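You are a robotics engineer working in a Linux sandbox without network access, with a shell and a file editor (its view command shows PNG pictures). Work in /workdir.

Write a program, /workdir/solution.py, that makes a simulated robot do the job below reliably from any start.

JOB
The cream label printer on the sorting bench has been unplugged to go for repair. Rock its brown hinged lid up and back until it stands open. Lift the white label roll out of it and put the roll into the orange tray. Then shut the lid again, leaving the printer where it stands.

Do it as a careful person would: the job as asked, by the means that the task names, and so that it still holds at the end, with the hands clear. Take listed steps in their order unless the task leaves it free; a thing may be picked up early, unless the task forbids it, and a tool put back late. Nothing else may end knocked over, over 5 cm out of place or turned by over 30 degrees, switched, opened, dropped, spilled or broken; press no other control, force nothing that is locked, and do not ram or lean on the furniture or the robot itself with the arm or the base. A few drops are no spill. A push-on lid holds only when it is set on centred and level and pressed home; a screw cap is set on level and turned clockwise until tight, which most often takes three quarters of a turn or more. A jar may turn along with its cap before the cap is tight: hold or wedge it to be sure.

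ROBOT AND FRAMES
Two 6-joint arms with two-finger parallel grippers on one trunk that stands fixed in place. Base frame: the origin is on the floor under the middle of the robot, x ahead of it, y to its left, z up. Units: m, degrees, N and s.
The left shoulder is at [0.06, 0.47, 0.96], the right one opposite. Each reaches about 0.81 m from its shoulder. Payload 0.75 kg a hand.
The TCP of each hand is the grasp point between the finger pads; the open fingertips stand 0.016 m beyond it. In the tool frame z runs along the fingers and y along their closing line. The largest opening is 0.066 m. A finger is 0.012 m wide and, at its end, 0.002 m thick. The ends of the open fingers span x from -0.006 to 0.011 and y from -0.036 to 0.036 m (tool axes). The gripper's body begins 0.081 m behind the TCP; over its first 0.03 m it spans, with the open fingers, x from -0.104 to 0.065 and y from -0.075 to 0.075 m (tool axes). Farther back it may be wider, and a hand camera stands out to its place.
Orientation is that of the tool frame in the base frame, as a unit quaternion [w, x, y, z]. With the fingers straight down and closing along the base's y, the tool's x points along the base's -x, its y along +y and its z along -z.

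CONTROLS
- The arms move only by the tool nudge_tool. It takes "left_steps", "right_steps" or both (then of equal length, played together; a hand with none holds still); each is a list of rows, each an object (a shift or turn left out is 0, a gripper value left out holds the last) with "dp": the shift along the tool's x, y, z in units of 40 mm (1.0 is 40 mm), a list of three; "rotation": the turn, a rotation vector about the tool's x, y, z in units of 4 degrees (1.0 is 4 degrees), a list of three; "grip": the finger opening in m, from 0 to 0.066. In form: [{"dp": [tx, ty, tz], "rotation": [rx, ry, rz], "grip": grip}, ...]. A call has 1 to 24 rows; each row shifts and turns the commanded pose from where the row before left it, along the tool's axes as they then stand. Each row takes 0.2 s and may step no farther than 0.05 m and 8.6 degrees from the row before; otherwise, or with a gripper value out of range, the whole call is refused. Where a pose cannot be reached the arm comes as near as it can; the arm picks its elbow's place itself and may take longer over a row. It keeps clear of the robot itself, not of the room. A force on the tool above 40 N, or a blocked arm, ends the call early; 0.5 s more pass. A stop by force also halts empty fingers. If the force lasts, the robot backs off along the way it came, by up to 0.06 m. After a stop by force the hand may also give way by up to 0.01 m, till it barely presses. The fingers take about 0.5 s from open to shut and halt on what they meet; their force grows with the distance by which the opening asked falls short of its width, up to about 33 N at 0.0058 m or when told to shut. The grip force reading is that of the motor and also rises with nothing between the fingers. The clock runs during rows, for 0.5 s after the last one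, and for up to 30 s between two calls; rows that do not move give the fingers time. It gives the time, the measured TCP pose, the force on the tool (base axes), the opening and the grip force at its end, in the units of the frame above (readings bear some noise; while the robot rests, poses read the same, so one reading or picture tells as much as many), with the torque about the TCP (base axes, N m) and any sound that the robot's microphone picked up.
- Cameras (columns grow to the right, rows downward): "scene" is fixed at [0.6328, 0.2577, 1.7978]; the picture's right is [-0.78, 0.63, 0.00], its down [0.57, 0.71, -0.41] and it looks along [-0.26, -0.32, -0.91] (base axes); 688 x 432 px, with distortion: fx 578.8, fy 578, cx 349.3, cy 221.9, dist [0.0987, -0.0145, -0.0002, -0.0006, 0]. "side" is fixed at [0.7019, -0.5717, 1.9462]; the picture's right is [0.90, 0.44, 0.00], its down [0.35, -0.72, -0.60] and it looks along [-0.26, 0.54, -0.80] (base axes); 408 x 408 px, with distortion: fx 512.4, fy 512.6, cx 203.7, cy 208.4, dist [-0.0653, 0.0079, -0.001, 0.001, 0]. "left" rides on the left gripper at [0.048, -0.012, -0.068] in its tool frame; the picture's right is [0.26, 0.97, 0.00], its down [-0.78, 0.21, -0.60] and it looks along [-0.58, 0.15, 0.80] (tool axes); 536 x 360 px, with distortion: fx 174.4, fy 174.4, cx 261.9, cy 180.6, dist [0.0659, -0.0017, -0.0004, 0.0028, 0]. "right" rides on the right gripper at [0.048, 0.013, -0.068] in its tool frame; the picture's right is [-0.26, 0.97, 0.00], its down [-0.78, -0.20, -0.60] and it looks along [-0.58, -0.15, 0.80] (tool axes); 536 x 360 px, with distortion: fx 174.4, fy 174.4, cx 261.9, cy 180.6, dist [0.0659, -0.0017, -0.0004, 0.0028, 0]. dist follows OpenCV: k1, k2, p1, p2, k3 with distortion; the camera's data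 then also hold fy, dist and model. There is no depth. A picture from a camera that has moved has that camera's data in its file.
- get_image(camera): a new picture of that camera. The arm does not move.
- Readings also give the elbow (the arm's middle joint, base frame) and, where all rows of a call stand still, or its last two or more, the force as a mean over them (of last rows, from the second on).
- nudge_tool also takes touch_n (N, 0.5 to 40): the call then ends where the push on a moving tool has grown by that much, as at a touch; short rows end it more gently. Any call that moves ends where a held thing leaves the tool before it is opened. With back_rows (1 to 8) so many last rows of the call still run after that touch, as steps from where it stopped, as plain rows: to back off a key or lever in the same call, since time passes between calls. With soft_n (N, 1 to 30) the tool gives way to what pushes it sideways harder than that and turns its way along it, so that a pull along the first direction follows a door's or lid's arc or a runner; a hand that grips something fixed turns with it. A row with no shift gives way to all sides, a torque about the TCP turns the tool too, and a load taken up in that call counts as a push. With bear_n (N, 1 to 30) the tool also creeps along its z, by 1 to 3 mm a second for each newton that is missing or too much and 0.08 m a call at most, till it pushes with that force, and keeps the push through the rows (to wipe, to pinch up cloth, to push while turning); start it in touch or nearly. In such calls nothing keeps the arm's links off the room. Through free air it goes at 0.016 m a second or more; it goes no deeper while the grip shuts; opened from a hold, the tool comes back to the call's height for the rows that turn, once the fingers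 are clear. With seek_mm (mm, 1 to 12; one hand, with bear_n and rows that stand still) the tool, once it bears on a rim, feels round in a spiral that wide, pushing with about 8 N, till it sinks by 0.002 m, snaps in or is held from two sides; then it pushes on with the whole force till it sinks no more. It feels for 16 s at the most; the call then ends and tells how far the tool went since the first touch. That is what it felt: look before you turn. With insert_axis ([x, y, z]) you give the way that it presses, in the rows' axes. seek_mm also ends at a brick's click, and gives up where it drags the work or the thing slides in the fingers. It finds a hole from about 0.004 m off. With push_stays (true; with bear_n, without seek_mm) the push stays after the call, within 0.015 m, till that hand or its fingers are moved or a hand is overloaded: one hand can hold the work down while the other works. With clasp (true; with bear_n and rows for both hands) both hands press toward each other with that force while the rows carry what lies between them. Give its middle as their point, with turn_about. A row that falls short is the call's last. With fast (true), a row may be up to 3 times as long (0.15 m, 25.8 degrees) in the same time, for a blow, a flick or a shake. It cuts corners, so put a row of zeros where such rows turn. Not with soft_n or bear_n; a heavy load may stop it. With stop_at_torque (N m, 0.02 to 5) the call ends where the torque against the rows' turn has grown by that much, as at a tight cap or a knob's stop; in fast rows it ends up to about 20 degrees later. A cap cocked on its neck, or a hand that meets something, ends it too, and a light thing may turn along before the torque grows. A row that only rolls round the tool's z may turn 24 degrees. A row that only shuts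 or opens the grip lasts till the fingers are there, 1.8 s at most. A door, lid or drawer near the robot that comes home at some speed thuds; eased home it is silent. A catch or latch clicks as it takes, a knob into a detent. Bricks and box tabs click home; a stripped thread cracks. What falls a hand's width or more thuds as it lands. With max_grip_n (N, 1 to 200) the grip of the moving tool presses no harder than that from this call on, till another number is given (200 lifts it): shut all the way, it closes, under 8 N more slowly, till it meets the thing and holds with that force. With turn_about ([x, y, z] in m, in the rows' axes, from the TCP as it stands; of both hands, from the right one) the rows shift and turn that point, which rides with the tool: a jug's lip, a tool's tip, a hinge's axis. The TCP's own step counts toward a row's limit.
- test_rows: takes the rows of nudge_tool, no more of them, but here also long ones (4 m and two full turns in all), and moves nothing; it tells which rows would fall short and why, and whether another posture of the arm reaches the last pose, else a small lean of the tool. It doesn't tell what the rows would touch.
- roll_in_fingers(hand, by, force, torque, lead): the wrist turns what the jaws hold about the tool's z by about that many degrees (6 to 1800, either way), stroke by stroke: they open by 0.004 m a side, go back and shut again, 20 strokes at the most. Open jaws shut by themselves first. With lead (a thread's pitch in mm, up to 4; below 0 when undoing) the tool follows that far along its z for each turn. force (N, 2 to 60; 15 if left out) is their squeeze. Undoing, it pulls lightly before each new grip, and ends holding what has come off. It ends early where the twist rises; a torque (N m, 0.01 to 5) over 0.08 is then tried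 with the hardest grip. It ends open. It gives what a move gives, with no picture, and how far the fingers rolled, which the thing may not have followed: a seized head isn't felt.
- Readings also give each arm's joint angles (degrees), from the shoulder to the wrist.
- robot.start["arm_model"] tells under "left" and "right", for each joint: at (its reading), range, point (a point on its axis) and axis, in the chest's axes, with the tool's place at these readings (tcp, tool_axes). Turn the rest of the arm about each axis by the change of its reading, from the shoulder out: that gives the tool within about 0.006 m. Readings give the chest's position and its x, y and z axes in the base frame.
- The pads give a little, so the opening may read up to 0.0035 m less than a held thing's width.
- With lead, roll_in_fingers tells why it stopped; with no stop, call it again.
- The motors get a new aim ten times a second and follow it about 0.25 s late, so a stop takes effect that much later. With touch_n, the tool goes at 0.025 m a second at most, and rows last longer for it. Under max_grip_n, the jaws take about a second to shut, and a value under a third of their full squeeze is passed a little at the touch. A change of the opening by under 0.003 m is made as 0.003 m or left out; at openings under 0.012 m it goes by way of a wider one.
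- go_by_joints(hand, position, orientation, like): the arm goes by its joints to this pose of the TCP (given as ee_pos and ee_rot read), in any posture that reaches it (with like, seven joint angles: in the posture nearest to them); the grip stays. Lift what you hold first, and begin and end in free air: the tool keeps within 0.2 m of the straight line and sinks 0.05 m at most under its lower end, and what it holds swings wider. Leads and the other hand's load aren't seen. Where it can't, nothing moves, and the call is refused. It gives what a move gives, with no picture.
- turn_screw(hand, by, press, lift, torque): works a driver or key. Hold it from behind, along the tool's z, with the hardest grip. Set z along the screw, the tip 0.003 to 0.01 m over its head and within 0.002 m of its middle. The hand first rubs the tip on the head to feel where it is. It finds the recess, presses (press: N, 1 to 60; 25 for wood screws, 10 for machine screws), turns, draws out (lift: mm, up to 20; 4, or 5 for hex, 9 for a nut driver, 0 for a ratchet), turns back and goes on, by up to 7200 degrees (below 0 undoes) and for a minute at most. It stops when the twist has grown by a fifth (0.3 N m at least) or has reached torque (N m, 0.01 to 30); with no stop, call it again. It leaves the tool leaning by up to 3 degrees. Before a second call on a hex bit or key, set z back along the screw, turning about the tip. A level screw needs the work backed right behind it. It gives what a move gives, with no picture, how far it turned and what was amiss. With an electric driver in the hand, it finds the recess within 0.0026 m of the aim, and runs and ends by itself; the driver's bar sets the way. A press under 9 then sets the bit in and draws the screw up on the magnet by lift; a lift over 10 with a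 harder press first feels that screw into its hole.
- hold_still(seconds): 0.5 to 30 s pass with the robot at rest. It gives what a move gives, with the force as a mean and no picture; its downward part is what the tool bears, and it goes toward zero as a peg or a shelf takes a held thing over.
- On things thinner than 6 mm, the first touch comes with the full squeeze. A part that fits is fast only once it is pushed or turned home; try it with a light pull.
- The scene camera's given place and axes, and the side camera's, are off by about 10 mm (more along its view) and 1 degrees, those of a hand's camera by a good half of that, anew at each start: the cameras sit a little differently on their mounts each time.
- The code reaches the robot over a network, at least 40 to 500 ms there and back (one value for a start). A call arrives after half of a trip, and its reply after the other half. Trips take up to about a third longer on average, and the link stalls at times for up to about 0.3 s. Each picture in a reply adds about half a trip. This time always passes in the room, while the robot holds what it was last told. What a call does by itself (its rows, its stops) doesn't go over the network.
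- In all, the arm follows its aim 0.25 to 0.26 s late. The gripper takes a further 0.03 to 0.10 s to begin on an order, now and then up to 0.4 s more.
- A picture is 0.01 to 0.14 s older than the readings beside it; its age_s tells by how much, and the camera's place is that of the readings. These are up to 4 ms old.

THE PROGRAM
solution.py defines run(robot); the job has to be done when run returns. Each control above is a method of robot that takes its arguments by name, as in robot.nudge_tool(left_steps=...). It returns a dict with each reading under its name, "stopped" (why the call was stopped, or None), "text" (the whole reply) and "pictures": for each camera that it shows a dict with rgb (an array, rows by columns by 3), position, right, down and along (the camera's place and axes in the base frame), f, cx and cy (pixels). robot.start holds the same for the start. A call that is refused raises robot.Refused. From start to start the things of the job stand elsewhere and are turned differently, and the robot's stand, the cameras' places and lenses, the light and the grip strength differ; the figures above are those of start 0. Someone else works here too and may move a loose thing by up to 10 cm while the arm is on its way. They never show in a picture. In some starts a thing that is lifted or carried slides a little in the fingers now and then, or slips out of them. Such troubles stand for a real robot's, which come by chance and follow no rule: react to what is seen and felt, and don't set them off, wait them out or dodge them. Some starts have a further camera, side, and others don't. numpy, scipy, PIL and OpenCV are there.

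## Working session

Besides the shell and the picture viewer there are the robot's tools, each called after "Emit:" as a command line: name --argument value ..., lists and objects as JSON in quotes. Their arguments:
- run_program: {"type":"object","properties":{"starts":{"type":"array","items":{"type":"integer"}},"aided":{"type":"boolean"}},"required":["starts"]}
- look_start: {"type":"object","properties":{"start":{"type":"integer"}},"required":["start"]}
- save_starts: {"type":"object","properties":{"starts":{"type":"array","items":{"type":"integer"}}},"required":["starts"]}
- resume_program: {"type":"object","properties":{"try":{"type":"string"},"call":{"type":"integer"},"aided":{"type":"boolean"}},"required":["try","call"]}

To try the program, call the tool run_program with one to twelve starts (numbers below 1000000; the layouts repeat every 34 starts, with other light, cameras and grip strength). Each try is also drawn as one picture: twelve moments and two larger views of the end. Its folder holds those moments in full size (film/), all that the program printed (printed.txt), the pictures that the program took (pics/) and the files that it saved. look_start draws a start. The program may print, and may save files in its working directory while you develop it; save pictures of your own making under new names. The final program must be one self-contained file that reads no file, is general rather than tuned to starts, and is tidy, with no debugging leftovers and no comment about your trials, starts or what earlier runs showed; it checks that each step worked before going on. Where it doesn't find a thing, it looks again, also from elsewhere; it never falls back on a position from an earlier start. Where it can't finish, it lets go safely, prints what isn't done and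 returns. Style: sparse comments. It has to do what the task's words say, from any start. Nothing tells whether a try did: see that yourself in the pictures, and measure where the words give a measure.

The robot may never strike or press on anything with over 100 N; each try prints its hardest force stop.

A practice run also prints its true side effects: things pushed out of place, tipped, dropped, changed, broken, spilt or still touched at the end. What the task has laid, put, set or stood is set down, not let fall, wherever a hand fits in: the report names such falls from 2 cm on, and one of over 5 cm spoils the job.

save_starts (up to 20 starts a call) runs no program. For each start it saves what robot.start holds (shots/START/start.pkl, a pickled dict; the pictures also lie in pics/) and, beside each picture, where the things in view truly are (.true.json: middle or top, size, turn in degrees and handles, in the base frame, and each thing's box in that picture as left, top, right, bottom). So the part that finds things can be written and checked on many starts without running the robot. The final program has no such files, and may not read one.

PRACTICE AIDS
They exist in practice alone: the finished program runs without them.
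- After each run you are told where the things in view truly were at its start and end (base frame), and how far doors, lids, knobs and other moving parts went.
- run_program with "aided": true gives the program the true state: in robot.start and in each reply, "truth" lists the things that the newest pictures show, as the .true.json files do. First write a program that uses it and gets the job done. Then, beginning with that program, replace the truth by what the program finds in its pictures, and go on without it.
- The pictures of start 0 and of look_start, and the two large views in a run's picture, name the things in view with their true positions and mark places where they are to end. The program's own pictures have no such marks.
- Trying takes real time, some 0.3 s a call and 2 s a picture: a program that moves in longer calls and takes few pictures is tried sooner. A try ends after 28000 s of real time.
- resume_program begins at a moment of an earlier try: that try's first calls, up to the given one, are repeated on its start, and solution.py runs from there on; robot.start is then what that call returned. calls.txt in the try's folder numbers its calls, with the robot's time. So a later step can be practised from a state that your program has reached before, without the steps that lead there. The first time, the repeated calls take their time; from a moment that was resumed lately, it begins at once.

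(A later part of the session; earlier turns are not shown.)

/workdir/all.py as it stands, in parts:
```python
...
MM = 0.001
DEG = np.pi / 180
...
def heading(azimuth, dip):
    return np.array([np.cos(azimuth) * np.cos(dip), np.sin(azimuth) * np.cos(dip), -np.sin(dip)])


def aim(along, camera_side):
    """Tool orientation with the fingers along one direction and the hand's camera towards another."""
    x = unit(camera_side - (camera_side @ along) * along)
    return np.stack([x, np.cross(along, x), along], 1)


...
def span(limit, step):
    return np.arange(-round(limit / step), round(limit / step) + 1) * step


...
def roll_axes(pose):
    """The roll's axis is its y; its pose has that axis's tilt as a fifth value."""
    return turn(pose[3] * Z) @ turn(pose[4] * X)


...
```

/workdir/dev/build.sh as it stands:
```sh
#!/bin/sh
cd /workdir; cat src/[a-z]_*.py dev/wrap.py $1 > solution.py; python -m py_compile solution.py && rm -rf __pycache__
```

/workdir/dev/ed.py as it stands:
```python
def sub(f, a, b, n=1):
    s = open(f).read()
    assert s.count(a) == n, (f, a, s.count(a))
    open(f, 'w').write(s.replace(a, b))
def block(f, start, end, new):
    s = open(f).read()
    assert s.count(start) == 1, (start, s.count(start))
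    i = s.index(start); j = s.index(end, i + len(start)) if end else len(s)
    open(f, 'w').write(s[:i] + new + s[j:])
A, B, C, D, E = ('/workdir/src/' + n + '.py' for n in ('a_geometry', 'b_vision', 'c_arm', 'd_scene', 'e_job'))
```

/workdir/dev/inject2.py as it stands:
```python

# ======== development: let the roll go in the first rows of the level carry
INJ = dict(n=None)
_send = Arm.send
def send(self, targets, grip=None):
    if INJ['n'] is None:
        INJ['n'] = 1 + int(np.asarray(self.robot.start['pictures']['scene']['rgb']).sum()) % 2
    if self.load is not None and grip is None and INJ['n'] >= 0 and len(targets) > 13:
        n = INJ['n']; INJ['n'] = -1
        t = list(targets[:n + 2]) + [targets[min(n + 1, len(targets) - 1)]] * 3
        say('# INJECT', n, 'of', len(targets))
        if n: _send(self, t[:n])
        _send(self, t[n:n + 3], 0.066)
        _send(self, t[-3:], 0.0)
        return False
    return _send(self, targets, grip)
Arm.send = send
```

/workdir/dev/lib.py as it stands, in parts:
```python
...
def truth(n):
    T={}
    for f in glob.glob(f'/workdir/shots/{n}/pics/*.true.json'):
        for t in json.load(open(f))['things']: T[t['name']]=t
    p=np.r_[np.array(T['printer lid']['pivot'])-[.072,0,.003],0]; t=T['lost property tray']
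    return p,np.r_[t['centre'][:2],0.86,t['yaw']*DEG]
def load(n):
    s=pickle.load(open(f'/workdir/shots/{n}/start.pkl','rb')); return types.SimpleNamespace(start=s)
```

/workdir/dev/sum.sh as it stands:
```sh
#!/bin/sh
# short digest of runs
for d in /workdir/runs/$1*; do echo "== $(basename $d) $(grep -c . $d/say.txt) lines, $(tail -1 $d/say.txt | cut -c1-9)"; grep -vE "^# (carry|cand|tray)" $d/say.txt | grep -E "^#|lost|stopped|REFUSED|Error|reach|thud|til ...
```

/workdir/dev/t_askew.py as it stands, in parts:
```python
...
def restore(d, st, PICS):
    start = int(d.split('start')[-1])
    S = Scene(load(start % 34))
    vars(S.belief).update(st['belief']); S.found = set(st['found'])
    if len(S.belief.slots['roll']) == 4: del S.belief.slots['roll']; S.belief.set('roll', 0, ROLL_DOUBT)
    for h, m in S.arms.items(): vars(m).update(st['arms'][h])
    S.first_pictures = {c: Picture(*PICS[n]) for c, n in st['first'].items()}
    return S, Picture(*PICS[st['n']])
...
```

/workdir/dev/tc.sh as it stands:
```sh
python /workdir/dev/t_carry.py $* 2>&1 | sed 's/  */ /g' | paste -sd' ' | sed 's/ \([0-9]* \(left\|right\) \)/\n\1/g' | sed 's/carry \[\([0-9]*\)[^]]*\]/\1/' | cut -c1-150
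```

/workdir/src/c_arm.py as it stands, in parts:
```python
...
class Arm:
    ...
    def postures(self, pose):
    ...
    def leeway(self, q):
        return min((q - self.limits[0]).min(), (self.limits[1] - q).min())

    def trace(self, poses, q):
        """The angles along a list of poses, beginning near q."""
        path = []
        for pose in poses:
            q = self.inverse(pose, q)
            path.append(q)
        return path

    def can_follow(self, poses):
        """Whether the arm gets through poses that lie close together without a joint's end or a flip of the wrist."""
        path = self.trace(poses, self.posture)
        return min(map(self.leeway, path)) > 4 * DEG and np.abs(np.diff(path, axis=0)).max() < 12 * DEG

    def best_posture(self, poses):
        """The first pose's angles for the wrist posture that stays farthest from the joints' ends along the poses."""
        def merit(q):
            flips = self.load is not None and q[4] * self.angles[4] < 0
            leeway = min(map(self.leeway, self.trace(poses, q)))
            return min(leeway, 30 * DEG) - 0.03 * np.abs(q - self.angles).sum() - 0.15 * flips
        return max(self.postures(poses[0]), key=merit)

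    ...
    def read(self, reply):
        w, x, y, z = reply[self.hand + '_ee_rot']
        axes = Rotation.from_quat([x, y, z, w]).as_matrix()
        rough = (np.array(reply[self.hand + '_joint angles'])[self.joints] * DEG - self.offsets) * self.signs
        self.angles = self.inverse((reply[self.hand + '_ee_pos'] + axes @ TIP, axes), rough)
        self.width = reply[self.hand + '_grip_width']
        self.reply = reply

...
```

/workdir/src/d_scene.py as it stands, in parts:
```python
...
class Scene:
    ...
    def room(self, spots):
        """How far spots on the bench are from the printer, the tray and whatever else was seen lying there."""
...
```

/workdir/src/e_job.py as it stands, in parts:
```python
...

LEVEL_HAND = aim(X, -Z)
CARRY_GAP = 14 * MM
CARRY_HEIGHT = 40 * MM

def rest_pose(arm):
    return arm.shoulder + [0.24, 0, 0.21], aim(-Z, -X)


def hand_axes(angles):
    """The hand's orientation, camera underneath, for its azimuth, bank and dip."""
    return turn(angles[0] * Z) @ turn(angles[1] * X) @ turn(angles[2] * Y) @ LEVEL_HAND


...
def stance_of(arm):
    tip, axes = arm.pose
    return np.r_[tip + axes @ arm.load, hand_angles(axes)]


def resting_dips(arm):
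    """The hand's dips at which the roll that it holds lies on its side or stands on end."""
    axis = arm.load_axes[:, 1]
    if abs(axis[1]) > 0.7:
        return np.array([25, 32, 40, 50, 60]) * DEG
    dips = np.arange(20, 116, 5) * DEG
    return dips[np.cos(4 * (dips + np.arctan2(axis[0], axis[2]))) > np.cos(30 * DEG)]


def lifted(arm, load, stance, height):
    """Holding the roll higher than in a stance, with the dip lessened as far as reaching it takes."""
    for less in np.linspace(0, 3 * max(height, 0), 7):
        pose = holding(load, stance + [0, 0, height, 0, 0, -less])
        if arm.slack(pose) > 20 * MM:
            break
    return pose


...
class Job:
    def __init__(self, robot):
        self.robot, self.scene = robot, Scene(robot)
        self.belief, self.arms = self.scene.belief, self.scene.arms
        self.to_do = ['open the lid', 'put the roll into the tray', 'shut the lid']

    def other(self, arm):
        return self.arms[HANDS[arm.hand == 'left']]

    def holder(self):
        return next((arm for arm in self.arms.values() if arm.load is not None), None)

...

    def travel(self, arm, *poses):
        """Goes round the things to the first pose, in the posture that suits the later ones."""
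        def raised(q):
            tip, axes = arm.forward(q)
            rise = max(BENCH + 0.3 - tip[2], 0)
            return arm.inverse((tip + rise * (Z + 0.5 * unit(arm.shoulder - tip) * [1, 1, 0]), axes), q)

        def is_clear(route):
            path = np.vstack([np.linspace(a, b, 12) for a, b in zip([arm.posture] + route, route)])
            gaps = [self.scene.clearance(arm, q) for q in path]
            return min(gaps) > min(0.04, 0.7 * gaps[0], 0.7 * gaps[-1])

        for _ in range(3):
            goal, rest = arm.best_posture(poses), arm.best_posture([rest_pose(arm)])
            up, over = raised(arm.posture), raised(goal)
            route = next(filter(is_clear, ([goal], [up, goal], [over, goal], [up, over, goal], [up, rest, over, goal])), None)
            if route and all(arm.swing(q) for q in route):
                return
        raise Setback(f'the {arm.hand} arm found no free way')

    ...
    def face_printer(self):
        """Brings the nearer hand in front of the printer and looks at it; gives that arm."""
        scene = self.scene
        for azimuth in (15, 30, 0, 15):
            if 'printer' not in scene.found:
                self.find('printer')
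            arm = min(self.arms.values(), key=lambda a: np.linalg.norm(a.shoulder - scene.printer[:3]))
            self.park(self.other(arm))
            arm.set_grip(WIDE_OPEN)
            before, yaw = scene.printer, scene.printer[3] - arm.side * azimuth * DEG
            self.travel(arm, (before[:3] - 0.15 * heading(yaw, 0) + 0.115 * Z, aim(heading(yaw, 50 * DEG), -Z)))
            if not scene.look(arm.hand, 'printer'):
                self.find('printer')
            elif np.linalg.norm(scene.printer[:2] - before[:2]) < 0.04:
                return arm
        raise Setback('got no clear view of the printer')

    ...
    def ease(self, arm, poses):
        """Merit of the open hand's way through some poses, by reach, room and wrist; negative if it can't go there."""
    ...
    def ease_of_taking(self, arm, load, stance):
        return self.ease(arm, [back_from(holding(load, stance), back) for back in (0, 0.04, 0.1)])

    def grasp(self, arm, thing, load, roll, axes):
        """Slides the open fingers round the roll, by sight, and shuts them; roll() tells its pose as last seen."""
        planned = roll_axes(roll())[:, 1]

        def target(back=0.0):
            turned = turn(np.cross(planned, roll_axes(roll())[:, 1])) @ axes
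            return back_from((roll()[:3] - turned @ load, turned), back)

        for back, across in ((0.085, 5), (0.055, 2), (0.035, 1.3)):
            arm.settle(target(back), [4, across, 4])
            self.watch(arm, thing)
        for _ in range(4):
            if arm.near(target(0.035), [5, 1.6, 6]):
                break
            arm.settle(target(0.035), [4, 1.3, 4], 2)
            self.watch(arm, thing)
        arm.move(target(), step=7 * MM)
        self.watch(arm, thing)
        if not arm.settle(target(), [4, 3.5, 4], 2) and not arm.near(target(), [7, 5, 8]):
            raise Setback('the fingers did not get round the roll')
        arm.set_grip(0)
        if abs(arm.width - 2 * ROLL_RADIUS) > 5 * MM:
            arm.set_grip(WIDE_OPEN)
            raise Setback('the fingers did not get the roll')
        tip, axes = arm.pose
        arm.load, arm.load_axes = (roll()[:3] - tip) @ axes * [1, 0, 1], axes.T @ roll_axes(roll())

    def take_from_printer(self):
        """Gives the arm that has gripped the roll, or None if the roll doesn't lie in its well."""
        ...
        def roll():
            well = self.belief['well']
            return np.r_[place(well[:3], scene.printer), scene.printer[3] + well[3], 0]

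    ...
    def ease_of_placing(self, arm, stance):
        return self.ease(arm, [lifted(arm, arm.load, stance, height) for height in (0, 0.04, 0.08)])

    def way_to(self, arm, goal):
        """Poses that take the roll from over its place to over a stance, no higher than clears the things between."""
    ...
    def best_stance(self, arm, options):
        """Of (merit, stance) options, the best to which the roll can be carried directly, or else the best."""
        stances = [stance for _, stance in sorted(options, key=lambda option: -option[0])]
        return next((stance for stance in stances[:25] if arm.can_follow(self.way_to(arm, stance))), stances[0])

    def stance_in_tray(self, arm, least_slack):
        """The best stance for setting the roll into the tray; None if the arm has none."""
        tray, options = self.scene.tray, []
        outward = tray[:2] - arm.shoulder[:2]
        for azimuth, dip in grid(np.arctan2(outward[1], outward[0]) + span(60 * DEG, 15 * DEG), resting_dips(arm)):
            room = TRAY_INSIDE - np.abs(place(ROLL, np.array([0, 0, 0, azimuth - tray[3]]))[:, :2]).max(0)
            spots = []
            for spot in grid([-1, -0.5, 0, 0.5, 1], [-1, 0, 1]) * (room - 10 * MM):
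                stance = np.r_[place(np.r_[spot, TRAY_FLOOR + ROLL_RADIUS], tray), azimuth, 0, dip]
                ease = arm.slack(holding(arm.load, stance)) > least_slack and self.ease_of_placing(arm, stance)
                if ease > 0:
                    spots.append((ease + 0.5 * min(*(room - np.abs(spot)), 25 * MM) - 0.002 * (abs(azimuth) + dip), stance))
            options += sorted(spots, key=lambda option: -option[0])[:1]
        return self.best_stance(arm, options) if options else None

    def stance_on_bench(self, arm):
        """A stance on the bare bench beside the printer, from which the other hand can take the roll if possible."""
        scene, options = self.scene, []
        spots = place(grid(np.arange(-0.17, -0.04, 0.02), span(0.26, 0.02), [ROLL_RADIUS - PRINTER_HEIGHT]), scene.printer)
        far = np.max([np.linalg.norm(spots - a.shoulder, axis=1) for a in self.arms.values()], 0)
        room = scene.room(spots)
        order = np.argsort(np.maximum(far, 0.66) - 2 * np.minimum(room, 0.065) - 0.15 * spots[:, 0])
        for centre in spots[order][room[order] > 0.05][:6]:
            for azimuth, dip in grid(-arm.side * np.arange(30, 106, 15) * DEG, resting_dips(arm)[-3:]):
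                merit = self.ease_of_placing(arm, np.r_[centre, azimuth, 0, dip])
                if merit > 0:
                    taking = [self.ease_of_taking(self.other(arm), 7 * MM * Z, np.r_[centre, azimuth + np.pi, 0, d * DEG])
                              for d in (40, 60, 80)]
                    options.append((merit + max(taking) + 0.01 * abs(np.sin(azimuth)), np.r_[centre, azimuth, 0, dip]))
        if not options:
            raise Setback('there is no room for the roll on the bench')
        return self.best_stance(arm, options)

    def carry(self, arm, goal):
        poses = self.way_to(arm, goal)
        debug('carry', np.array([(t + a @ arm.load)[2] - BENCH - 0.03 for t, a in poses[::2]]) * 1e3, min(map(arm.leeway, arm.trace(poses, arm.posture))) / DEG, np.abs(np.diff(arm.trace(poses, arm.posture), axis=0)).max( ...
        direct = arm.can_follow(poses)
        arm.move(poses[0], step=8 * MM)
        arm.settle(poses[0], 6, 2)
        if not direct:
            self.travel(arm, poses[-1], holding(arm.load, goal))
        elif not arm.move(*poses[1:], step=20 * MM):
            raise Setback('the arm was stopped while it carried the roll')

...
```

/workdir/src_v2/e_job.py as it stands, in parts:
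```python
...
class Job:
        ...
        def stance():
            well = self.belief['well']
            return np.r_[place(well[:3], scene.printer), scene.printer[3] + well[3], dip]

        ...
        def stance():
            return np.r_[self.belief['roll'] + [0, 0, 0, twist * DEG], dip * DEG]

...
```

Emit:
run_program --starts '[211,204,230,231,238,240]' --aided true

```text
start 211: the program ran to its end; ended at 140 s after 98 calls; force stops 0; side effects: label roll is still touched; picture: runs/020_start211/film.png
truly, at the start (base frame, m): printer lid middle [0.562, -0.03, 0.981], turned to -0.0 degrees (shut 0.0, open 95.0); lost property tray middle [0.538, 0.174, 0.875], turned 66.0 degrees; print button middle [0.484, -0.075, 0.954], slid to -0.0 (shut 0.0, open 0.004); printer switch middle [0.483, 0.015, 0.954], turned to -0.0 degrees (shut 0.0, open 18.0); label dial middle [0.462, 0.003, 0.901], turned to 0.0 degrees (shut 0.0, open 180.0); label printer middle [0.508, -0.03, 0.905], turned -90.0 degrees
truly, at the end (base frame, m): printer lid middle [0.649, -0.03, 1.007], turned to 94.8 degrees (shut 0.0, open 95.0); label roll middle [0.572, -0.026, 0.962], turned -106.0 degrees; lost property tray middle [0.538, 0.174, 0.875], turned 66.0 degrees; label printer middle [0.508, -0.03, 0.906], turned -90.0 degrees; printer switch middle [0.484, 0.015, 0.954], turned to -0.0 degrees (shut 0.0, open 18.0); print button middle [0.484, -0.075, 0.954], slid to -0.0 (shut 0.0, open 0.004); label dial middle [0.462, 0.003, 0.901], turned to 0.0 degrees (shut 0.0, open 180.0); label printer cord middle [0.703, -0.007, 0.867]; label printer plug middle [0.726, 0.07, 0.881], turned 87.0 degrees; peg jaw middle [0.664, -0.206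, 0.869], turned to -0.0 degrees (shut 0.0, open 14.0); clothes peg middle [0.66, -0.214, 0.869], turned -180.0 degrees; peg jaw middle [0.664, -0.226, 0.869], turned to -0.0 degrees (shut 0.0, open 14.0); clothes peg middle [0.66, -0.234, 0.869], turned -180.0 degrees; peg tub middle [0.68, -0.24, 0.885], turned -90.0 degrees; peg jaw middle [0.664, -0.246, 0.869], turned to -0.0 degrees (shut 0.0, open 14.0); clothes peg middle [0.66, -0.254, 0.869], turned -180.0 degrees
truly, parts that move: printer lid turns from 0 (shut) to 95 (open) degrees: -0 at the start, -0 to 95 on the way, 94.8 at the end; print button slides from 0 (shut) to 4 (open) mm: -0 at the start, -0 to -0 on the way, -0 at the end; printer switch turns from 0 (shut) to 18 (open) degrees: -0 at the start, -0 to -0 on the way, -0 at the end; label dial turns from 0 (shut) to 180 (open) degrees: 0 at the start, 0 to 0 on the way, 0 at the end; peg jaw turns from 0 (shut) to 14 (open) degrees: -0 at the start, -0 to -0 on the way, -0 at the end; peg jaw turns from 0 (shut) to 14 (open) degrees: -0 at the start, -0 to -0 on the way, -0 at the end; peg jaw turns from 0 (shut) to 14 (open) degrees: -0 at the start, -0 to -0 on the way, -0 at the end; peg jaw turns from 0 (shut) to 14 (open) degrees: -0 at the start, -0 to -0 on the way, -0 at the end
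Not done: put the roll into the tray; shut the lid (there is no room for the roll on the bench)

start 204: the program ran to its end; ended at 225 s after 145 calls; force stops 0; side effects: none; picture: runs/020_start204/film.png
truly, at the start (base frame, m): printer lid middle [0.562, -0.08, 0.981], turned to -0.0 degrees (shut 0.0, open 95.0); lost property tray middle [0.529, 0.181, 0.875], turned 169.0 degrees; print button middle [0.484, -0.125, 0.954], slid to -0.0 (shut 0.0, open 0.004); printer switch middle [0.483, -0.035, 0.954], turned to -0.0 degrees (shut 0.0, open 18.0); label dial middle [0.462, -0.047, 0.901], turned to 0.0 degrees (shut 0.0, open 180.0); label printer middle [0.508, -0.08, 0.905], turned -90.0 degrees
truly, at the end (base frame, m): printer lid middle [0.562, -0.08, 0.981], turned to -0.0 degrees (shut 0.0, open 95.0); label roll middle [0.535, 0.186, 0.894], turned 116.0 degrees; lost property tray middle [0.529, 0.18, 0.875], turned 169.0 degrees
truly, parts that move: printer lid turns from 0 (shut) to 95 (open) degrees: -0 at the start, -0 to 95 on the way, -0 at the end; print button slides from 0 (shut) to 4 (open) mm: -0 at the start, -0 to -0 on the way, -0 at the end; printer switch turns from 0 (shut) to 18 (open) degrees: -0 at the start, -0 to -0 on the way, -0 at the end; label dial turns from 0 (shut) to 180 (open) degrees: 0 at the start, 0 to 0 on the way, 0 at the end; peg jaw turns from 0 (shut) to 14 (open) degrees: -0 at the start, -0 to -0 on the way, -0 at the end; peg jaw turns from 0 (shut) to 14 (open) degrees: -0 at the start, -0 to -0 on the way, -0 at the end; peg jaw turns from 0 (shut) to 14 (open) degrees: -0 at the start, -0 to -0 on the way, -0 at the end; peg jaw turns from 0 (shut) to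 14 (open) degrees: -0 at the start, -0 to -0 on the way, -0 at the end

start 230: the program ran to its end; ended at 173 s after 104 calls; force stops 0; side effects: none; picture: runs/020_start230/film.png
truly, at the start (base frame, m): printer lid middle [0.562, 0.02, 0.981], turned to -0.0 degrees (shut 0.0, open 95.0); lost property tray middle [0.508, 0.275, 0.875], turned 93.0 degrees; printer switch middle [0.483, 0.065, 0.954], turned to -0.0 degrees (shut 0.0, open 18.0); label dial middle [0.462, 0.053, 0.901], turned to 0.0 degrees (shut 0.0, open 180.0); print button middle [0.484, -0.025, 0.954], slid to -0.0 (shut 0.0, open 0.004); label printer middle [0.508, 0.02, 0.905], turned -90.0 degrees
truly, at the end (base frame, m): printer lid middle [0.562, 0.02, 0.981], turned to -0.0 degrees (shut 0.0, open 95.0); label roll middle [0.508, 0.272, 0.893], turned -83.0 degrees; lost property tray middle [0.508, 0.275, 0.875], turned 93.0 degrees
truly, parts that move: printer lid turns from 0 (shut) to 95 (open) degrees: -0 at the start, -0 to 95 on the way, -0 at the end; printer switch turns from 0 (shut) to 18 (open) degrees: -0 at the start, -0 to -0 on the way, -0 at the end; label dial turns from 0 (shut) to 180 (open) degrees: 0 at the start, 0 to 0 on the way, 0 at the end; print button slides from 0 (shut) to 4 (open) mm: -0 at the start, -0 to -0 on the way, -0 at the end; peg jaw turns from 0 (shut) to 14 (open) degrees: -0 at the start, -0 to -0 on the way, -0 at the end; peg jaw turns from 0 (shut) to 14 (open) degrees: -0 at the start, -0 to -0 on the way, -0 at the end; tester button slides from 0 (shut) to 4 (open) mm: -0 at the start, -0 to -0 on the way, -0 at the end; peg jaw turns from 0 (shut) to 14 (open) degrees: -0 at the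 start, -0 to -0 on the way, -0 at the end

start 231: the program ran to its end; ended at 158 s after 104 calls; force stops 0; side effects: none; picture: runs/020_start231/film.png
truly, at the start (base frame, m): printer lid middle [0.562, 0.02, 0.981], turned to -0.0 degrees (shut 0.0, open 95.0); lost property tray middle [0.563, 0.251, 0.875], turned -96.0 degrees; printer switch middle [0.483, 0.065, 0.954], turned to -0.0 degrees (shut 0.0, open 18.0); print button middle [0.484, -0.025, 0.954], slid to -0.0 (shut 0.0, open 0.004); label dial middle [0.462, 0.053, 0.901], turned to 0.0 degrees (shut 0.0, open 180.0); label printer middle [0.508, 0.02, 0.905], turned -90.0 degrees
truly, at the end (base frame, m): printer lid middle [0.562, 0.02, 0.981], turned to -0.0 degrees (shut 0.0, open 95.0); label roll middle [0.572, 0.264, 0.894], turned -83.0 degrees; lost property tray middle [0.563, 0.251, 0.875], turned -96.0 degrees
truly, parts that move: printer lid turns from 0 (shut) to 95 (open) degrees: -0 at the start, -0 to 95 on the way, -0 at the end; printer switch turns from 0 (shut) to 18 (open) degrees: -0 at the start, -0 to -0 on the way, -0 at the end; print button slides from 0 (shut) to 4 (open) mm: -0 at the start, -0 to -0 on the way, -0 at the end; label dial turns from 0 (shut) to 180 (open) degrees: 0 at the start, 0 to 0 on the way, 0 at the end; peg jaw turns from 0 (shut) to 14 (open) degrees: -0 at the start, -0 to -0 on the way, -0 at the end; peg jaw turns from 0 (shut) to 14 (open) degrees: -0 at the start, -0 to -0 on the way, -0 at the end; tester button slides from 0 (shut) to 4 (open) mm: -0 at the start, -0 to -0 on the way, -0 at the end; peg jaw turns from 0 (shut) to 14 (open) degrees: -0 at the start, -0 to -0 on the way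, -0 at the end

start 238: the program ran to its end; ended at 215 s after 136 calls; force stops 0; side effects: none; picture: runs/020_start238/film.png
truly, at the start (base frame, m): printer lid middle [0.562, -0.08, 0.981], turned to -0.0 degrees (shut 0.0, open 95.0); lost property tray middle [0.529, 0.181, 0.875], turned 169.0 degrees; printer switch middle [0.483, -0.035, 0.954], turned to -0.0 degrees (shut 0.0, open 18.0); label dial middle [0.462, -0.047, 0.901], turned to 0.0 degrees (shut 0.0, open 180.0); print button middle [0.484, -0.125, 0.954], slid to -0.0 (shut 0.0, open 0.004); label printer middle [0.508, -0.08, 0.905], turned -90.0 degrees
truly, at the end (base frame, m): printer lid middle [0.562, -0.08, 0.981], turned to -0.0 degrees (shut 0.0, open 95.0); label roll middle [0.532, 0.176, 0.894], turned 135.0 degrees; lost property tray middle [0.529, 0.181, 0.875], turned 169.0 degrees
truly, parts that move: printer lid turns from 0 (shut) to 95 (open) degrees: -0 at the start, -0 to 94.7 on the way, -0 at the end; printer switch turns from 0 (shut) to 18 (open) degrees: -0 at the start, -0 to -0 on the way, -0 at the end; label dial turns from 0 (shut) to 180 (open) degrees: 0 at the start, 0 to 0 on the way, 0 at the end; print button slides from 0 (shut) to 4 (open) mm: -0 at the start, -0 to -0 on the way, -0 at the end; peg jaw turns from 0 (shut) to 14 (open) degrees: -0 at the start, -0 to -0 on the way, -0 at the end; peg jaw turns from 0 (shut) to 14 (open) degrees: -0 at the start, -0 to -0 on the way, -0 at the end; peg jaw turns from 0 (shut) to 14 (open) degrees: -0 at the start, -0 to -0 on the way, -0 at the end; peg jaw turns from 0 (shut) to 14 (open) degrees: -0 at the start, -0 to -0 on the way, -0 at the end

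start 240: the program ran to its end; ended at 233 s after 123 calls; force stops 0; side effects: none; picture: runs/020_start240/film.png
truly, at the start (base frame, m): printer lid middle [0.612, -0.03, 0.981], turned to -0.0 degrees (shut 0.0, open 95.0); lost property tray middle [0.58, 0.155, 0.875], turned -93.0 degrees; print button middle [0.534, -0.075, 0.954], slid to -0.0 (shut 0.0, open 0.004); printer switch middle [0.533, 0.015, 0.954], turned to -0.0 degrees (shut 0.0, open 18.0); label dial middle [0.512, 0.003, 0.901], turned to 0.0 degrees (shut 0.0, open 180.0); label printer middle [0.558, -0.03, 0.905], turned -90.0 degrees
truly, at the end (base frame, m): printer lid middle [0.613, -0.03, 0.981], turned to -0.0 degrees (shut 0.0, open 95.0); label roll middle [0.584, 0.155, 0.894], turned 91.0 degrees; lost property tray middle [0.58, 0.155, 0.875], turned -93.0 degrees
truly, parts that move: printer lid turns from 0 (shut) to 95 (open) degrees: -0 at the start, -0 to 95 on the way, -0 at the end; print button slides from 0 (shut) to 4 (open) mm: -0 at the start, -0 to -0 on the way, -0 at the end; printer switch turns from 0 (shut) to 18 (open) degrees: -0 at the start, -0 to -0 on the way, -0 at the end; label dial turns from 0 (shut) to 180 (open) degrees: 0 at the start, 0 to 0 on the way, 0 at the end; peg jaw turns from 0 (shut) to 14 (open) degrees: -0 at the start, -0 to -0 on the way, -0 at the end; peg jaw turns from 0 (shut) to 14 (open) degrees: -0 at the start, -0 to -0 on the way, -0 at the end; peg jaw turns from 0 (shut) to 14 (open) degrees: -0 at the start, -0 to -0 on the way, -0 at the end; peg jaw turns from 0 (shut) to 14 (open) degrees: -0 at the start, -0 to -0 on the way, -0 at the end
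```

```bash
cd /workdir && sh dev/sum.sh 020 150 16; sed -n '/# pick/,$p' runs/020_start211/say.txt | sed 's/  */ /g; s/T:9.* roll/ roll/' | cut -c1-170 | head -40
```

```text
== 020_start204 224 lines, cpu 42.88
# INJECT 2 of 24
42 nudge r 3 t61.8 [ 546.5 -91.6 1189.9] F [-13. -16.4 -8.9] w66.0 g0 heard: thud 
# setback the roll is not in the fingers
# pick right 23 [ 4.9 -0. 1.5] [74.9 6.5 20. ] gap 5.0
# bench [396.3 76. 889.8] [75. 0. 55.]
# pick left 869 [-0. -0. -7.] [36.4 -0. 50. ] gap 21.3
== 020_start211 162 lines, cpu 28.86
# bench [374.8 90.6 888.7] [90. 0. 40.]
# INJECT 2 of 35
# setback the roll is not in the fingers
# pick right 12 [ 9.7 0. -7.7] [65.7 -7. 40. ] gap 4.8
# setback there is no room for the roll on the bench
# setback there is no room for the roll on the bench
# setback there is no room for the roll on the bench
# setback there is no room for the roll on the bench
# setback there is no room for the roll on the bench
# setback there is no room for the roll on the bench
# setback there is no room for the roll on the bench
# setback there is no room for the roll on the bench
# setback there is no room for the roll on the bench
# setback there is no room for the roll on the bench
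# setback there is no room for the roll on the bench
# setback there is no room for the roll on the bench
== 020_start230 171 lines, cpu 41.00
# INJECT 2 of 25
# setback the roll is not in the fingers
# pick left 17 [0. 0. 7.] [-12.6 -0. 50. ] gap 31.8
 lost 42 left printer [547.4 22. 949.7 -0.7] lid 73.1 b81/95 l72/157 t15/45 s3 [84.4 46.5 94.2] T:64.1 [546. 20. 951.] tray [508. 275.] roll [508. 272
 lost 43 left printer [547.4 22. 949.7 -0.7] lid 48.1 b62/112 l23/153 t6/18 s4 [42.2 46.6 95.5] T:43.7 [546. 20. 951.] tray [508. 275.] roll [508. 272
== 020_start231 115 lines, cpu 30.66
# INJECT 1 of 24
# setback the roll is not in the fingers
== 020_start238 190 lines, cpu 39.70
# INJECT 2 of 24
43 nudge r 3 t66.8 [ 546.8 -98.3 1207.3] F [-13.2 -15.9 -8.2] w66.0 g0 heard: thud 
# setback the roll is not in the fingers
# pick right 135 [-0. -0. -7.] [28.9 0. 50. ] gap 21.4
# bench [396.6 55.5 889.3] [75. 0. 45.]
# pick left 831 [-0. -0. -7.] [-77.3 0. 50. ] gap 21.6
== 020_start240 143 lines, cpu 30.78
# bench [424.8 73.4 888.2] [90. 0. 40.]
# INJECT 2 of 35
# setback the roll is not in the fingers
# bench [425.2 74.2 888.2] [90. 0. 40.]
# pick left 92 [0. 0. 7.] [-88.7 0. 50. ] gap 31.6
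# pick right 12 [ 9.7 0. -7.7] [65.7 -7. 40. ] gap 4.8
69 go_by r 0 t115.7 [ 523.9 -99.5 1058.5] F [18.4 11.4 2.9] w66.0 g0 
70 nudge r 4 t117.2 [ 535.1 -76. 1037.1] F [-15.1 -11.2 -2. ] w66.0 g0 
71 nudge r 1 t118.2 [ 535.9 -74.7 1035.8] F [-5.6 -3.2 1.4] w66.0 g0 
72 nudge r 1 t119.1 [ 534.6 -74.9 1032. ] F [2.9 2.4 4.4] w66.0 g0 
 loca 32 right printer [544. -29.7 950.2 -0.1] lid 94.2 b135/135 l89/99 t9/9 s1 [ -1.1 -41.5 69.4]  roll [572. -26. 962.]
 loca 32 right roll [570.1 -27.2 961.7 343.4 45.1] r59/70 s0 [-13.9 -49.7 57.8]  roll [572. -26. 962.]
74 nudge r 3 t121.8 [ 546.3 -54.8 1010.7] F [-16.5 -12.2 -2.3] w66.0 g0 
 loca 33 right printer [543.9 -29.5 950.1 -0.1] lid 94.2 b129/144 l101/114 t8/8 s0 [ 11.5 -21.8 48.1]  roll [572. -26. 962.]
 loca 33 right roll [570.6 -26.8 961.5 343.4 45.1] r69/82 s0 [ -7.7 -27.8 36.8]  roll [572. -26. 962.]
76 nudge r 2 t124.4 [553.9 -40.8 997.7] F [-16.8 -12.5 -1.9] w66.0 g0 
 loca 34 right printer [543.8 -29.5 950.2 -0.2] lid 94.2 b86/94 l116/134 t5/25 s0 [19.5 -7.7 35.1]  roll [572. -26. 962.]
 loca 34 right roll [570.8 -26.7 961.4 343.6 45.4] r85/94 s0 [ -4.2 -12.2 23.9]  roll [572. -26. 962.]
78 nudge r 5 t127.5 [565.7 -18.3 977.3] F [-17.6 -14.5 -0.6] w66.0 g0 
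 loca 35 right printer [543.6 -29.6 950.3 -0.2] lid 94.2 b54/64 l89/98 s0 [31.5 14.9 14.8]  roll [572. -26. 962.]
 loca 35 right roll [570.3 -26.7 961.5 343.8 45.5] r118/125 s0 [ 1.5 12.7 3.6]  roll [572. -26. 962.]
80 nudge r 3 t130.4 [565.9 -17. 977.2] F [-12.5 -10.9 0.3] w57.3 g33 
 loca 36 scene tray [535.3 171.2 859.8 65.6] t70/103 s0  roll [572. -26. 962.]
 loca 37 side tray [535.3 171.2 859.8 65.7] t27/37 s0  roll [572. -26. 962.]
# setback there is no room for the roll on the bench
 loca 38 scene tray [535.3 171.3 859.8 65.7] t70/103 s0  roll [572. -26. 962.]
 loca 39 side tray [535.3 171.3 859.8 65.7] t27/37 s0  roll [572. -26. 962.]
# setback there is no room for the roll on the bench
 loca 40 scene tray [535.4 171.4 859.7 65.7] t71/103 s0  roll [572. -26. 962.]
 loca 41 side tray [535.4 171.4 859.7 65.7] t27/37 s0  roll [572. -26. 962.]
# setback there is no room for the roll on the bench
 loca 42 scene tray [535.4 171.4 859.7 65.7] t68/103 s0  roll [572. -26. 962.]
 loca 43 side tray [535.4 171.4 859.7 65.7] t27/37 s0  roll [572. -26. 962.]
# setback there is no room for the roll on the bench
 loca 44 scene tray [535.4 171.5 859.7 65.7] t69/103 s0  roll [572. -26. 962.]
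 loca 45 side tray [535.4 171.5 859.6 65.7] t28/37 s0  roll [572. -26. 962.]
# setback there is no room for the roll on the bench
 loca 46 scene tray [535.4 171.5 859.6 65.7] t71/103 s0  roll [572. -26. 962.]
 loca 47 side tray [535.4 171.5 859.6 65.7] t29/37 s0  roll [572. -26. 962.]
# setback there is no room for the roll on the bench
 loca 48 scene tray [535.4 171.6 859.6 65.7] t71/103 s0  roll [572. -26. 962.]
 loca 49 side tray [535.4 171.6 859.6 65.7] t29/37 s0  roll [572. -26. 962.]
# setback there is no room for the roll on the bench
 loca 50 scene tray [535.4 171.6 859.6 65.7] t67/103 s0  roll [572. -26. 962.]
 loca 51 side tray [535.4 171.6 859.6 65.7] t30/37 s0  roll [572. -26. 962.]
```

```bash
cd /workdir && grep -h -E "^# (tray|carry|bench)" runs/020_start204/say.txt runs/020_start238/say.txt | cut -c1-200; cat > dev/t_way.py <<'E'
exec(open('/workdir/dev/t_askew.py').read().split("if __name__")[0])
d = sorted(glob.glob('/workdir/runs/' + sys.argv[1]))[-1]
LOG, PICS = pickle.load(open(d + '/log.pkl', 'rb')); ST = pickle.load(open(d + '/states.pkl', 'rb'))
st = [s for s in ST if s['n'] == int(sys.argv[2])][0]
S, pic = restore(d, st, PICS)
J = Job(load(0)); J.scene, J.belief, J.arms = S, S.belief, S.arms
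arm = J.holder(); print(arm.hand, arm.posture / DEG, stance_of(arm)[:3] * 1e3, stance_of(arm)[3:] / DEG)
def best(arm, options):
    for m, s in sorted(options, key=lambda o: -o[0])[:6]:
        poses = J.way_to(arm, s); path = np.array(arm.trace(poses, arm.posture))
        print('%.4f' % m, s[:3] * 1e3, s[3:] / DEG, arm.can_follow(poses)); print((path[::3, 3:].T / DEG).round())
J.best_stance = best
J.stance_in_tray(arm, 20 * MM)
E
python dev/t_way.py 020_start238 21
```

```text
# tray [494.4 170.5 893.8] [69.  0. 25.]
# carry [105.5 105.7 105.8 106.  104.7 104.7 104.3  95.3  71.3  70.7  71.8  66.7  43.8  43.8  43.8  43.8] -54.67738918753791 10.68156254986039 0.021051872600737598
# bench [396.3  76.  889.8] [75.  0. 55.]
# carry [129.9 116.9 116.6 119.1 122.6 122.5 114.  110.   87.4  63.4  39.8  39.8] 31.506902923335055 3.6599811103264726 0.05477280706591847
# tray [530.6 179.5 893.6] [-91.7   0.   55. ]
# carry [43.6 43.6 43.6 43.6 43.6 43.6 43.6 43.6 46.6 46.6 46.6 46.6 46.6 46.6 46.6 43.6 43.6 43.6] 39.1679930028709 10.475350072463593 0.0660847376053808
# tray [513.6 167.  894.1] [53.9  0.  25. ]
# carry [105.5 105.6 105.8 105.9 104.7 106.3 101.2  81.   66.5  56.1  44.1  44.1  44.1  44.1] -1.9087339595260575 7.018391016545724 0.021390758029079193
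# bench [396.6  55.5 889.3] [75.  0. 45.]
# carry [104.3 104.5 104.7 111.2 113.2 113.2 108.3 104.9  91.6  67.6  43.6  39.3] 33.78307188117967 4.546107533028222 0.03648088952990447
# tray [528.8 174.1 894.1] [-92.2   0.   50. ]
# carry [44.1 44.1 44.1 44.1 44.1 44.1 44.1 44.1 44.1] 36.91557570329336 2.691193710971774 0.08542211466345673
right [  48.7   46.8   57.8  126.9  -48.4 -104.6] [573.3 -84.3 949.4] [ 0.4 -0.3 37. ]
0.0336 [513.7 167.  894.1] [53.9  0.  25. ] False
[[ 132.  132.  132.  133.  135.  133.  136.  143.  159.  177.]
 [ -53.  -49.  -45.  -40.  -36.  -28.  -23.  -18.  -17.  -16.]
 [-112. -115. -117. -121. -125. -124. -129. -138. -156. -177.]]
0.0315 [492.9 165.9 894.1] [68.9  0.  25. ] False
[[ 132.  132.  133.  135.  138.  141.  148.  168.  195.  216.  224.]
 [ -53.  -48.  -42.  -36.  -31.  -24.  -17.  -15.  -12.  -16.  -23.]
 [-112. -115. -119. -123. -130. -134. -144. -166. -196. -219. -229.]]
```

```bash
cd /workdir && python - <<'E'
exec(open('/workdir/dev/ed.py').read())
block(E, "def resting_dips(arm):", "def lifted(", "")
sub(E, "LEVEL_HAND = aim(X, -Z)\n", "LEVEL_HAND = aim(X, -Z)\nPLACING_DIPS = np.array([25, 32, 40, 50, 60, 72, 85, 100]) * DEG\n")
sub(E, '''        return self.ease(arm, [lifted(arm, arm.load, stance, height) for height in (0, 0.04, 0.08)])
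''', '''        """Like ease; the roll has to come down on its side or on end, or nearly so."""
        tilt = np.arcsin(min(abs(hand_axes(stance[3:])[2] @ arm.load_axes[:, 1]), 1))
        lean = min(tilt, np.pi / 2 - tilt)
        if lean > 24 * DEG:
            return -1
        return self.ease(arm, [lifted(arm, arm.load, stance, height) for height in (0, 0.04, 0.08)]) * (1 - 1.5 * lean)
''')
sub(E, "span(60 * DEG, 15 * DEG), resting_dips(arm)):", "span(60 * DEG, 15 * DEG), PLACING_DIPS):")
block(E, "        for centre in spots[order][room[order] > 0.05][:6]:", "    def carry(self", '''        for k, centre in enumerate(spots[order][room[order] > 0.05]):
            if options and k > 5:
                break
            for azimuth in -arm.side * np.arange(0, 106, 15) * DEG:
                stances = [np.r_[centre, azimuth, 0, dip] for dip in PLACING_DIPS]
                merits = [self.ease_of_placing(arm, stance) for stance in stances]
                if max(merits) > 0:
                    taking = max(self.ease_of_taking(self.other(arm), 7 * MM * Z, np.r_[centre, azimuth + np.pi, 0, dip])
                                 for dip in PLACING_DIPS[2::2])
                    options.append((max(merits) + taking + 0.01 * abs(np.sin(azimuth)), stances[np.argmax(merits)]))
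        return self.best_stance(arm, options) if options else self.taken_from

''')
sub(E, '''        """A stance on the bare bench beside the printer, from which the other hand can take the roll if possible."""''',
 '''        """A stance on the bare bench, if possible one for the other hand to take the roll from; else the roll's last."""''')
sub(E, "axes.T @ roll_axes(roll())\n", "axes.T @ roll_axes(roll())\n        self.taken_from = stance_of(arm)\n")
sub(E, "        self.to_do = [", "        self.taken_from = None\n        self.to_do = [")
sub(E, '''    def travel(self, arm, *poses):
        """Goes round the things to the first pose, in the posture that suits the later ones."""''', '''    def travel(self, arm, *poses, untwist=False):
        """Goes round the things to the first pose, in the posture that suits the later ones or the least twisted."""''')
sub(E, '''arm.best_posture([rest_pose(arm)])
''', '''arm.best_posture([rest_pose(arm)])
            if untwist:
                goal = min(arm.postures(poses[0]), key=lambda q: abs(q[3]) + abs(q[5]))
''')
sub(E, '''            self.travel(arm, (before[:3] - 0.15 * heading(yaw, 0) + 0.115 * Z, aim(heading(yaw, 50 * DEG), -Z)))''',
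 '''            tip = before[:3] - 0.15 * heading(yaw, 0) + 0.115 * Z
            self.travel(arm, (tip, aim(heading(yaw, 50 * DEG), -Z)), untwist=True)''')
E
cat > dev/t_face.py <<'E'
exec(open('/workdir/dev/lib.py').read())
J = Job(load(0))
for p in sorted({tuple(truth(n)[0].round(2)) for n in range(34)}):
    p = np.array(p); arm = min(J.arms.values(), key=lambda a: np.linalg.norm(a.shoulder - p[:3]))
    for az in (15, 30, 0):
        yaw = -arm.side * az * DEG
        qs = arm.postures((p[:3] - 0.15 * heading(yaw, 0) + 0.115 * Z, aim(heading(yaw, 50 * DEG), -Z)))
        q = min(qs, key=lambda q: abs(q[3]) + abs(q[5])); print(p[:2] * 1e3, arm.hand, az, (q / DEG).round(), round(arm.leeway(q) / DEG))
E
python dev/t_face.py; sh dev/tc.sh 0 2 7 12 5 26 13
```

```text
[ 550. -180.] right 15 [ 45.   1.  95. -25.  50.  41.] 72
[ 550. -180.] right 30 [31. -3. 99. -1. 44.  2.] 68
[ 550. -180.] right 0 [ 55.  11.  85. -36.  64.  65.] 62
[550. -80.] right 15 [ 56.  16.  78. -30.  57.  51.] 66
[550. -80.] right 30 [ 46.   9.  87. -14.  46.  22.] 72
[550. -80.] right 0 [ 62.  27.  62. -37.  73.  68.] 53
[550. -30.] right 15 [ 60.  24.  67. -31.  62.  53.] 57
[550. -30.] right 30 [ 51.  16.  78. -18.  49.  28.] 65
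[550. -30.] right 0 [ 65.  38.  46. -36.  79.  67.] 44
[550.  20.] left 15 [-60.  26.  65.  31.  63. -53.] 56
[550.  20.] left 30 [-52.  18.  76.  18.  50. -29.] 64
[550.  20.] left 0 [-66.  40.  43.  36.  80. -66.] 41
[ 600. -130.] right 15 [ 45.  14.  80. -24.  52.  39.] 67
[ 600. -130.] right 30 [34. 10. 85. -4. 45.  6.] 71
[ 600. -130.] right 0 [ 53.  24.  67. -34.  66.  61.] 57
[600. -30.] right 15 [ 54.  30.  59. -28.  61.  46.] 51
[600. -30.] right 30 [ 45.  23.  69. -13.  50.  20.] 59
[600. -30.] right 0 [ 60.  44.  36. -34.  80.  60.] 37
0 right [30.2 10.2] [54.2 0. 25. ] slack 22 gap 13 t 0.1  106 lee 13 jump 7 slack 20
2 right BENCH [425. 90. 890.] [90. 0. 40.] 0.8947205543518066  105 lee 21 jump 8 slack 21
7 right BENCH [375. 90. 890.] [90. 0. 40.] 0.9408948421478271  105 lee 25 jump 7 slack 24
12 right BENCH [395. 40. 890.] [75. 0. 50.] 0.9068498611450195  105 lee 36 jump 5 slack 61
5 left [-17.2 0. ] [23.1 0. 40. ] slack 264 gap 20 t 2.4  106 lee 24 jump 5 slack 23
26 left [0. 0.] [ 6.5 0. 32. ] slack 258 gap 23 t 2.5  106 lee 24 jump 6 slack 23
13 right [-16.5 -0. ] [44.6 0. 25. ] slack 22 gap 14 t 0.2  106 lee 14 jump 3 slack 21
```

```bash
cd /workdir && sh dev/build.sh dev/inject2.py
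```

```text
(no output)
```

Emit:
run_program --starts '[211,238,245,250]' --aided true

```text
start 211: the program ran to its end; ended at 193 s after 113 calls; force stops 0; side effects: none; picture: runs/021_start211/film.png
truly, at the start (base frame, m): printer lid middle [0.562, -0.03, 0.981], turned to -0.0 degrees (shut 0.0, open 95.0); lost property tray middle [0.538, 0.174, 0.875], turned 66.0 degrees; print button middle [0.484, -0.075, 0.954], slid to -0.0 (shut 0.0, open 0.004); printer switch middle [0.483, 0.015, 0.954], turned to -0.0 degrees (shut 0.0, open 18.0); label dial middle [0.462, 0.003, 0.901], turned to 0.0 degrees (shut 0.0, open 180.0); label printer middle [0.508, -0.03, 0.905], turned -90.0 degrees
truly, at the end (base frame, m): printer lid middle [0.562, -0.03, 0.981], turned to -0.0 degrees (shut 0.0, open 95.0); label roll middle [0.542, 0.173, 0.894], turned 73.0 degrees; lost property tray middle [0.538, 0.174, 0.875], turned 66.0 degrees
truly, parts that move: printer lid turns from 0 (shut) to 95 (open) degrees: -0 at the start, -0 to 95 on the way, -0 at the end; print button slides from 0 (shut) to 4 (open) mm: -0 at the start, -0 to -0 on the way, -0 at the end; printer switch turns from 0 (shut) to 18 (open) degrees: -0 at the start, -0 to 0.3 on the way, -0 at the end; label dial turns from 0 (shut) to 180 (open) degrees: 0 at the start, 0 to 0 on the way, 0 at the end; peg jaw turns from 0 (shut) to 14 (open) degrees: -0 at the start, -0 to -0 on the way, -0 at the end; peg jaw turns from 0 (shut) to 14 (open) degrees: -0 at the start, -0 to -0 on the way, -0 at the end; peg jaw turns from 0 (shut) to 14 (open) degrees: -0 at the start, -0 to -0 on the way, -0 at the end; peg jaw turns from 0 (shut) to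 14 (open) degrees: -0 at the start, -0 to -0 on the way, -0 at the end

start 238: the program ran to its end; ended at 175 s after 115 calls; force stops 0; side effects: none; picture: runs/021_start238/film.png
truly, at the start (base frame, m): printer lid middle [0.562, -0.08, 0.981], turned to -0.0 degrees (shut 0.0, open 95.0); lost property tray middle [0.529, 0.181, 0.875], turned 169.0 degrees; printer switch middle [0.483, -0.035, 0.954], turned to -0.0 degrees (shut 0.0, open 18.0); label dial middle [0.462, -0.047, 0.901], turned to 0.0 degrees (shut 0.0, open 180.0); print button middle [0.484, -0.125, 0.954], slid to -0.0 (shut 0.0, open 0.004); label printer middle [0.508, -0.08, 0.905], turned -90.0 degrees
truly, at the end (base frame, m): printer lid middle [0.562, -0.08, 0.981], turned to -0.0 degrees (shut 0.0, open 95.0); label roll middle [0.517, 0.181, 0.894], turned 153.0 degrees; lost property tray middle [0.529, 0.181, 0.875], turned 169.0 degrees
truly, parts that move: printer lid turns from 0 (shut) to 95 (open) degrees: -0 at the start, -0 to 95 on the way, -0 at the end; printer switch turns from 0 (shut) to 18 (open) degrees: -0 at the start, -0 to -0 on the way, -0 at the end; label dial turns from 0 (shut) to 180 (open) degrees: 0 at the start, 0 to 0 on the way, 0 at the end; print button slides from 0 (shut) to 4 (open) mm: -0 at the start, -0 to -0 on the way, -0 at the end; peg jaw turns from 0 (shut) to 14 (open) degrees: -0 at the start, -0 to -0 on the way, -0 at the end; peg jaw turns from 0 (shut) to 14 (open) degrees: -0 at the start, -0 to -0 on the way, -0 at the end; peg jaw turns from 0 (shut) to 14 (open) degrees: -0 at the start, -0 to -0 on the way, -0 at the end; peg jaw turns from 0 (shut) to 14 (open) degrees: -0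 at the start, -0 to -0 on the way, -0 at the end

start 245: the program ran to its end; ended at 326 s after 166 calls; force stops 0; side effects: none; picture: runs/021_start245/film.png
truly, at the start (base frame, m): printer lid middle [0.562, -0.03, 0.981], turned to -0.0 degrees (shut 0.0, open 95.0); lost property tray middle [0.538, 0.174, 0.875], turned 66.0 degrees; printer switch middle [0.483, 0.015, 0.954], turned to -0.0 degrees (shut 0.0, open 18.0); print button middle [0.484, -0.075, 0.954], slid to -0.0 (shut 0.0, open 0.004); label dial middle [0.462, 0.003, 0.901], turned to 0.0 degrees (shut 0.0, open 180.0); label printer middle [0.508, -0.03, 0.905], turned -90.0 degrees
truly, at the end (base frame, m): printer lid middle [0.562, -0.03, 0.981], turned to -0.0 degrees (shut 0.0, open 95.0); lost property tray middle [0.538, 0.174, 0.875], turned 66.0 degrees
truly, parts that move: printer lid turns from 0 (shut) to 95 (open) degrees: -0 at the start, -0 to -0 on the way, -0 at the end; printer switch turns from 0 (shut) to 18 (open) degrees: -0 at the start, -0 to -0 on the way, -0 at the end; print button slides from 0 (shut) to 4 (open) mm: -0 at the start, -0 to -0 on the way, -0 at the end; label dial turns from 0 (shut) to 180 (open) degrees: 0 at the start, 0 to 0 on the way, 0 at the end; peg jaw turns from 0 (shut) to 14 (open) degrees: -0 at the start, -0 to -0 on the way, -0 at the end; peg jaw turns from 0 (shut) to 14 (open) degrees: -0 at the start, -0 to -0 on the way, -0 at the end; peg jaw turns from 0 (shut) to 14 (open) degrees: -0 at the start, -0 to -0 on the way, -0 at the end; peg jaw turns from 0 (shut) to 14 (open) degrees: -0 at the start, -0 to -0 on the way, -0 at the end
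Not done: open the lid; put the roll into the tray; shut the lid (got no clear view of the printer)

start 250: the program ran to its end; ended at 220 s after 133 calls; force stops 0; side effects: none; picture: runs/021_start250/film.png
truly, at the start (base frame, m): printer lid middle [0.562, -0.08, 0.981], turned to -0.0 degrees (shut 0.0, open 95.0); lost property tray middle [0.458, 0.247, 0.875], turned -131.0 degrees; print button middle [0.484, -0.125, 0.954], slid to -0.0 (shut 0.0, open 0.004); printer switch middle [0.483, -0.035, 0.954], turned to -0.0 degrees (shut 0.0, open 18.0); label dial middle [0.462, -0.047, 0.901], turned to 0.0 degrees (shut 0.0, open 180.0); label printer middle [0.508, -0.08, 0.905], turned -90.0 degrees
truly, at the end (base frame, m): printer lid middle [0.562, -0.08, 0.981], turned to -0.0 degrees (shut 0.0, open 95.0); label roll middle [0.429, 0.21, 0.894], turned -31.0 degrees; lost property tray middle [0.458, 0.247, 0.875], turned -131.0 degrees
truly, parts that move: printer lid turns from 0 (shut) to 95 (open) degrees: -0 at the start, -0 to 95 on the way, -0 at the end; print button slides from 0 (shut) to 4 (open) mm: -0 at the start, -0 to -0 on the way, -0 at the end; printer switch turns from 0 (shut) to 18 (open) degrees: -0 at the start, -0 to -0 on the way, -0 at the end; label dial turns from 0 (shut) to 180 (open) degrees: 0 at the start, 0 to 0 on the way, 0 at the end; peg jaw turns from 0 (shut) to 14 (open) degrees: -0 at the start, -0 to -0 on the way, -0 at the end; peg jaw turns from 0 (shut) to 14 (open) degrees: -0 at the start, -0 to -0 on the way, -0 at the end; peg jaw turns from 0 (shut) to 14 (open) degrees: -0 at the start, -0 to -0 on the way, -0 at the end; peg jaw turns from 0 (shut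) to 14 (open) degrees: -0 at the start, -0 to -0 on the way, -0 at the end
```

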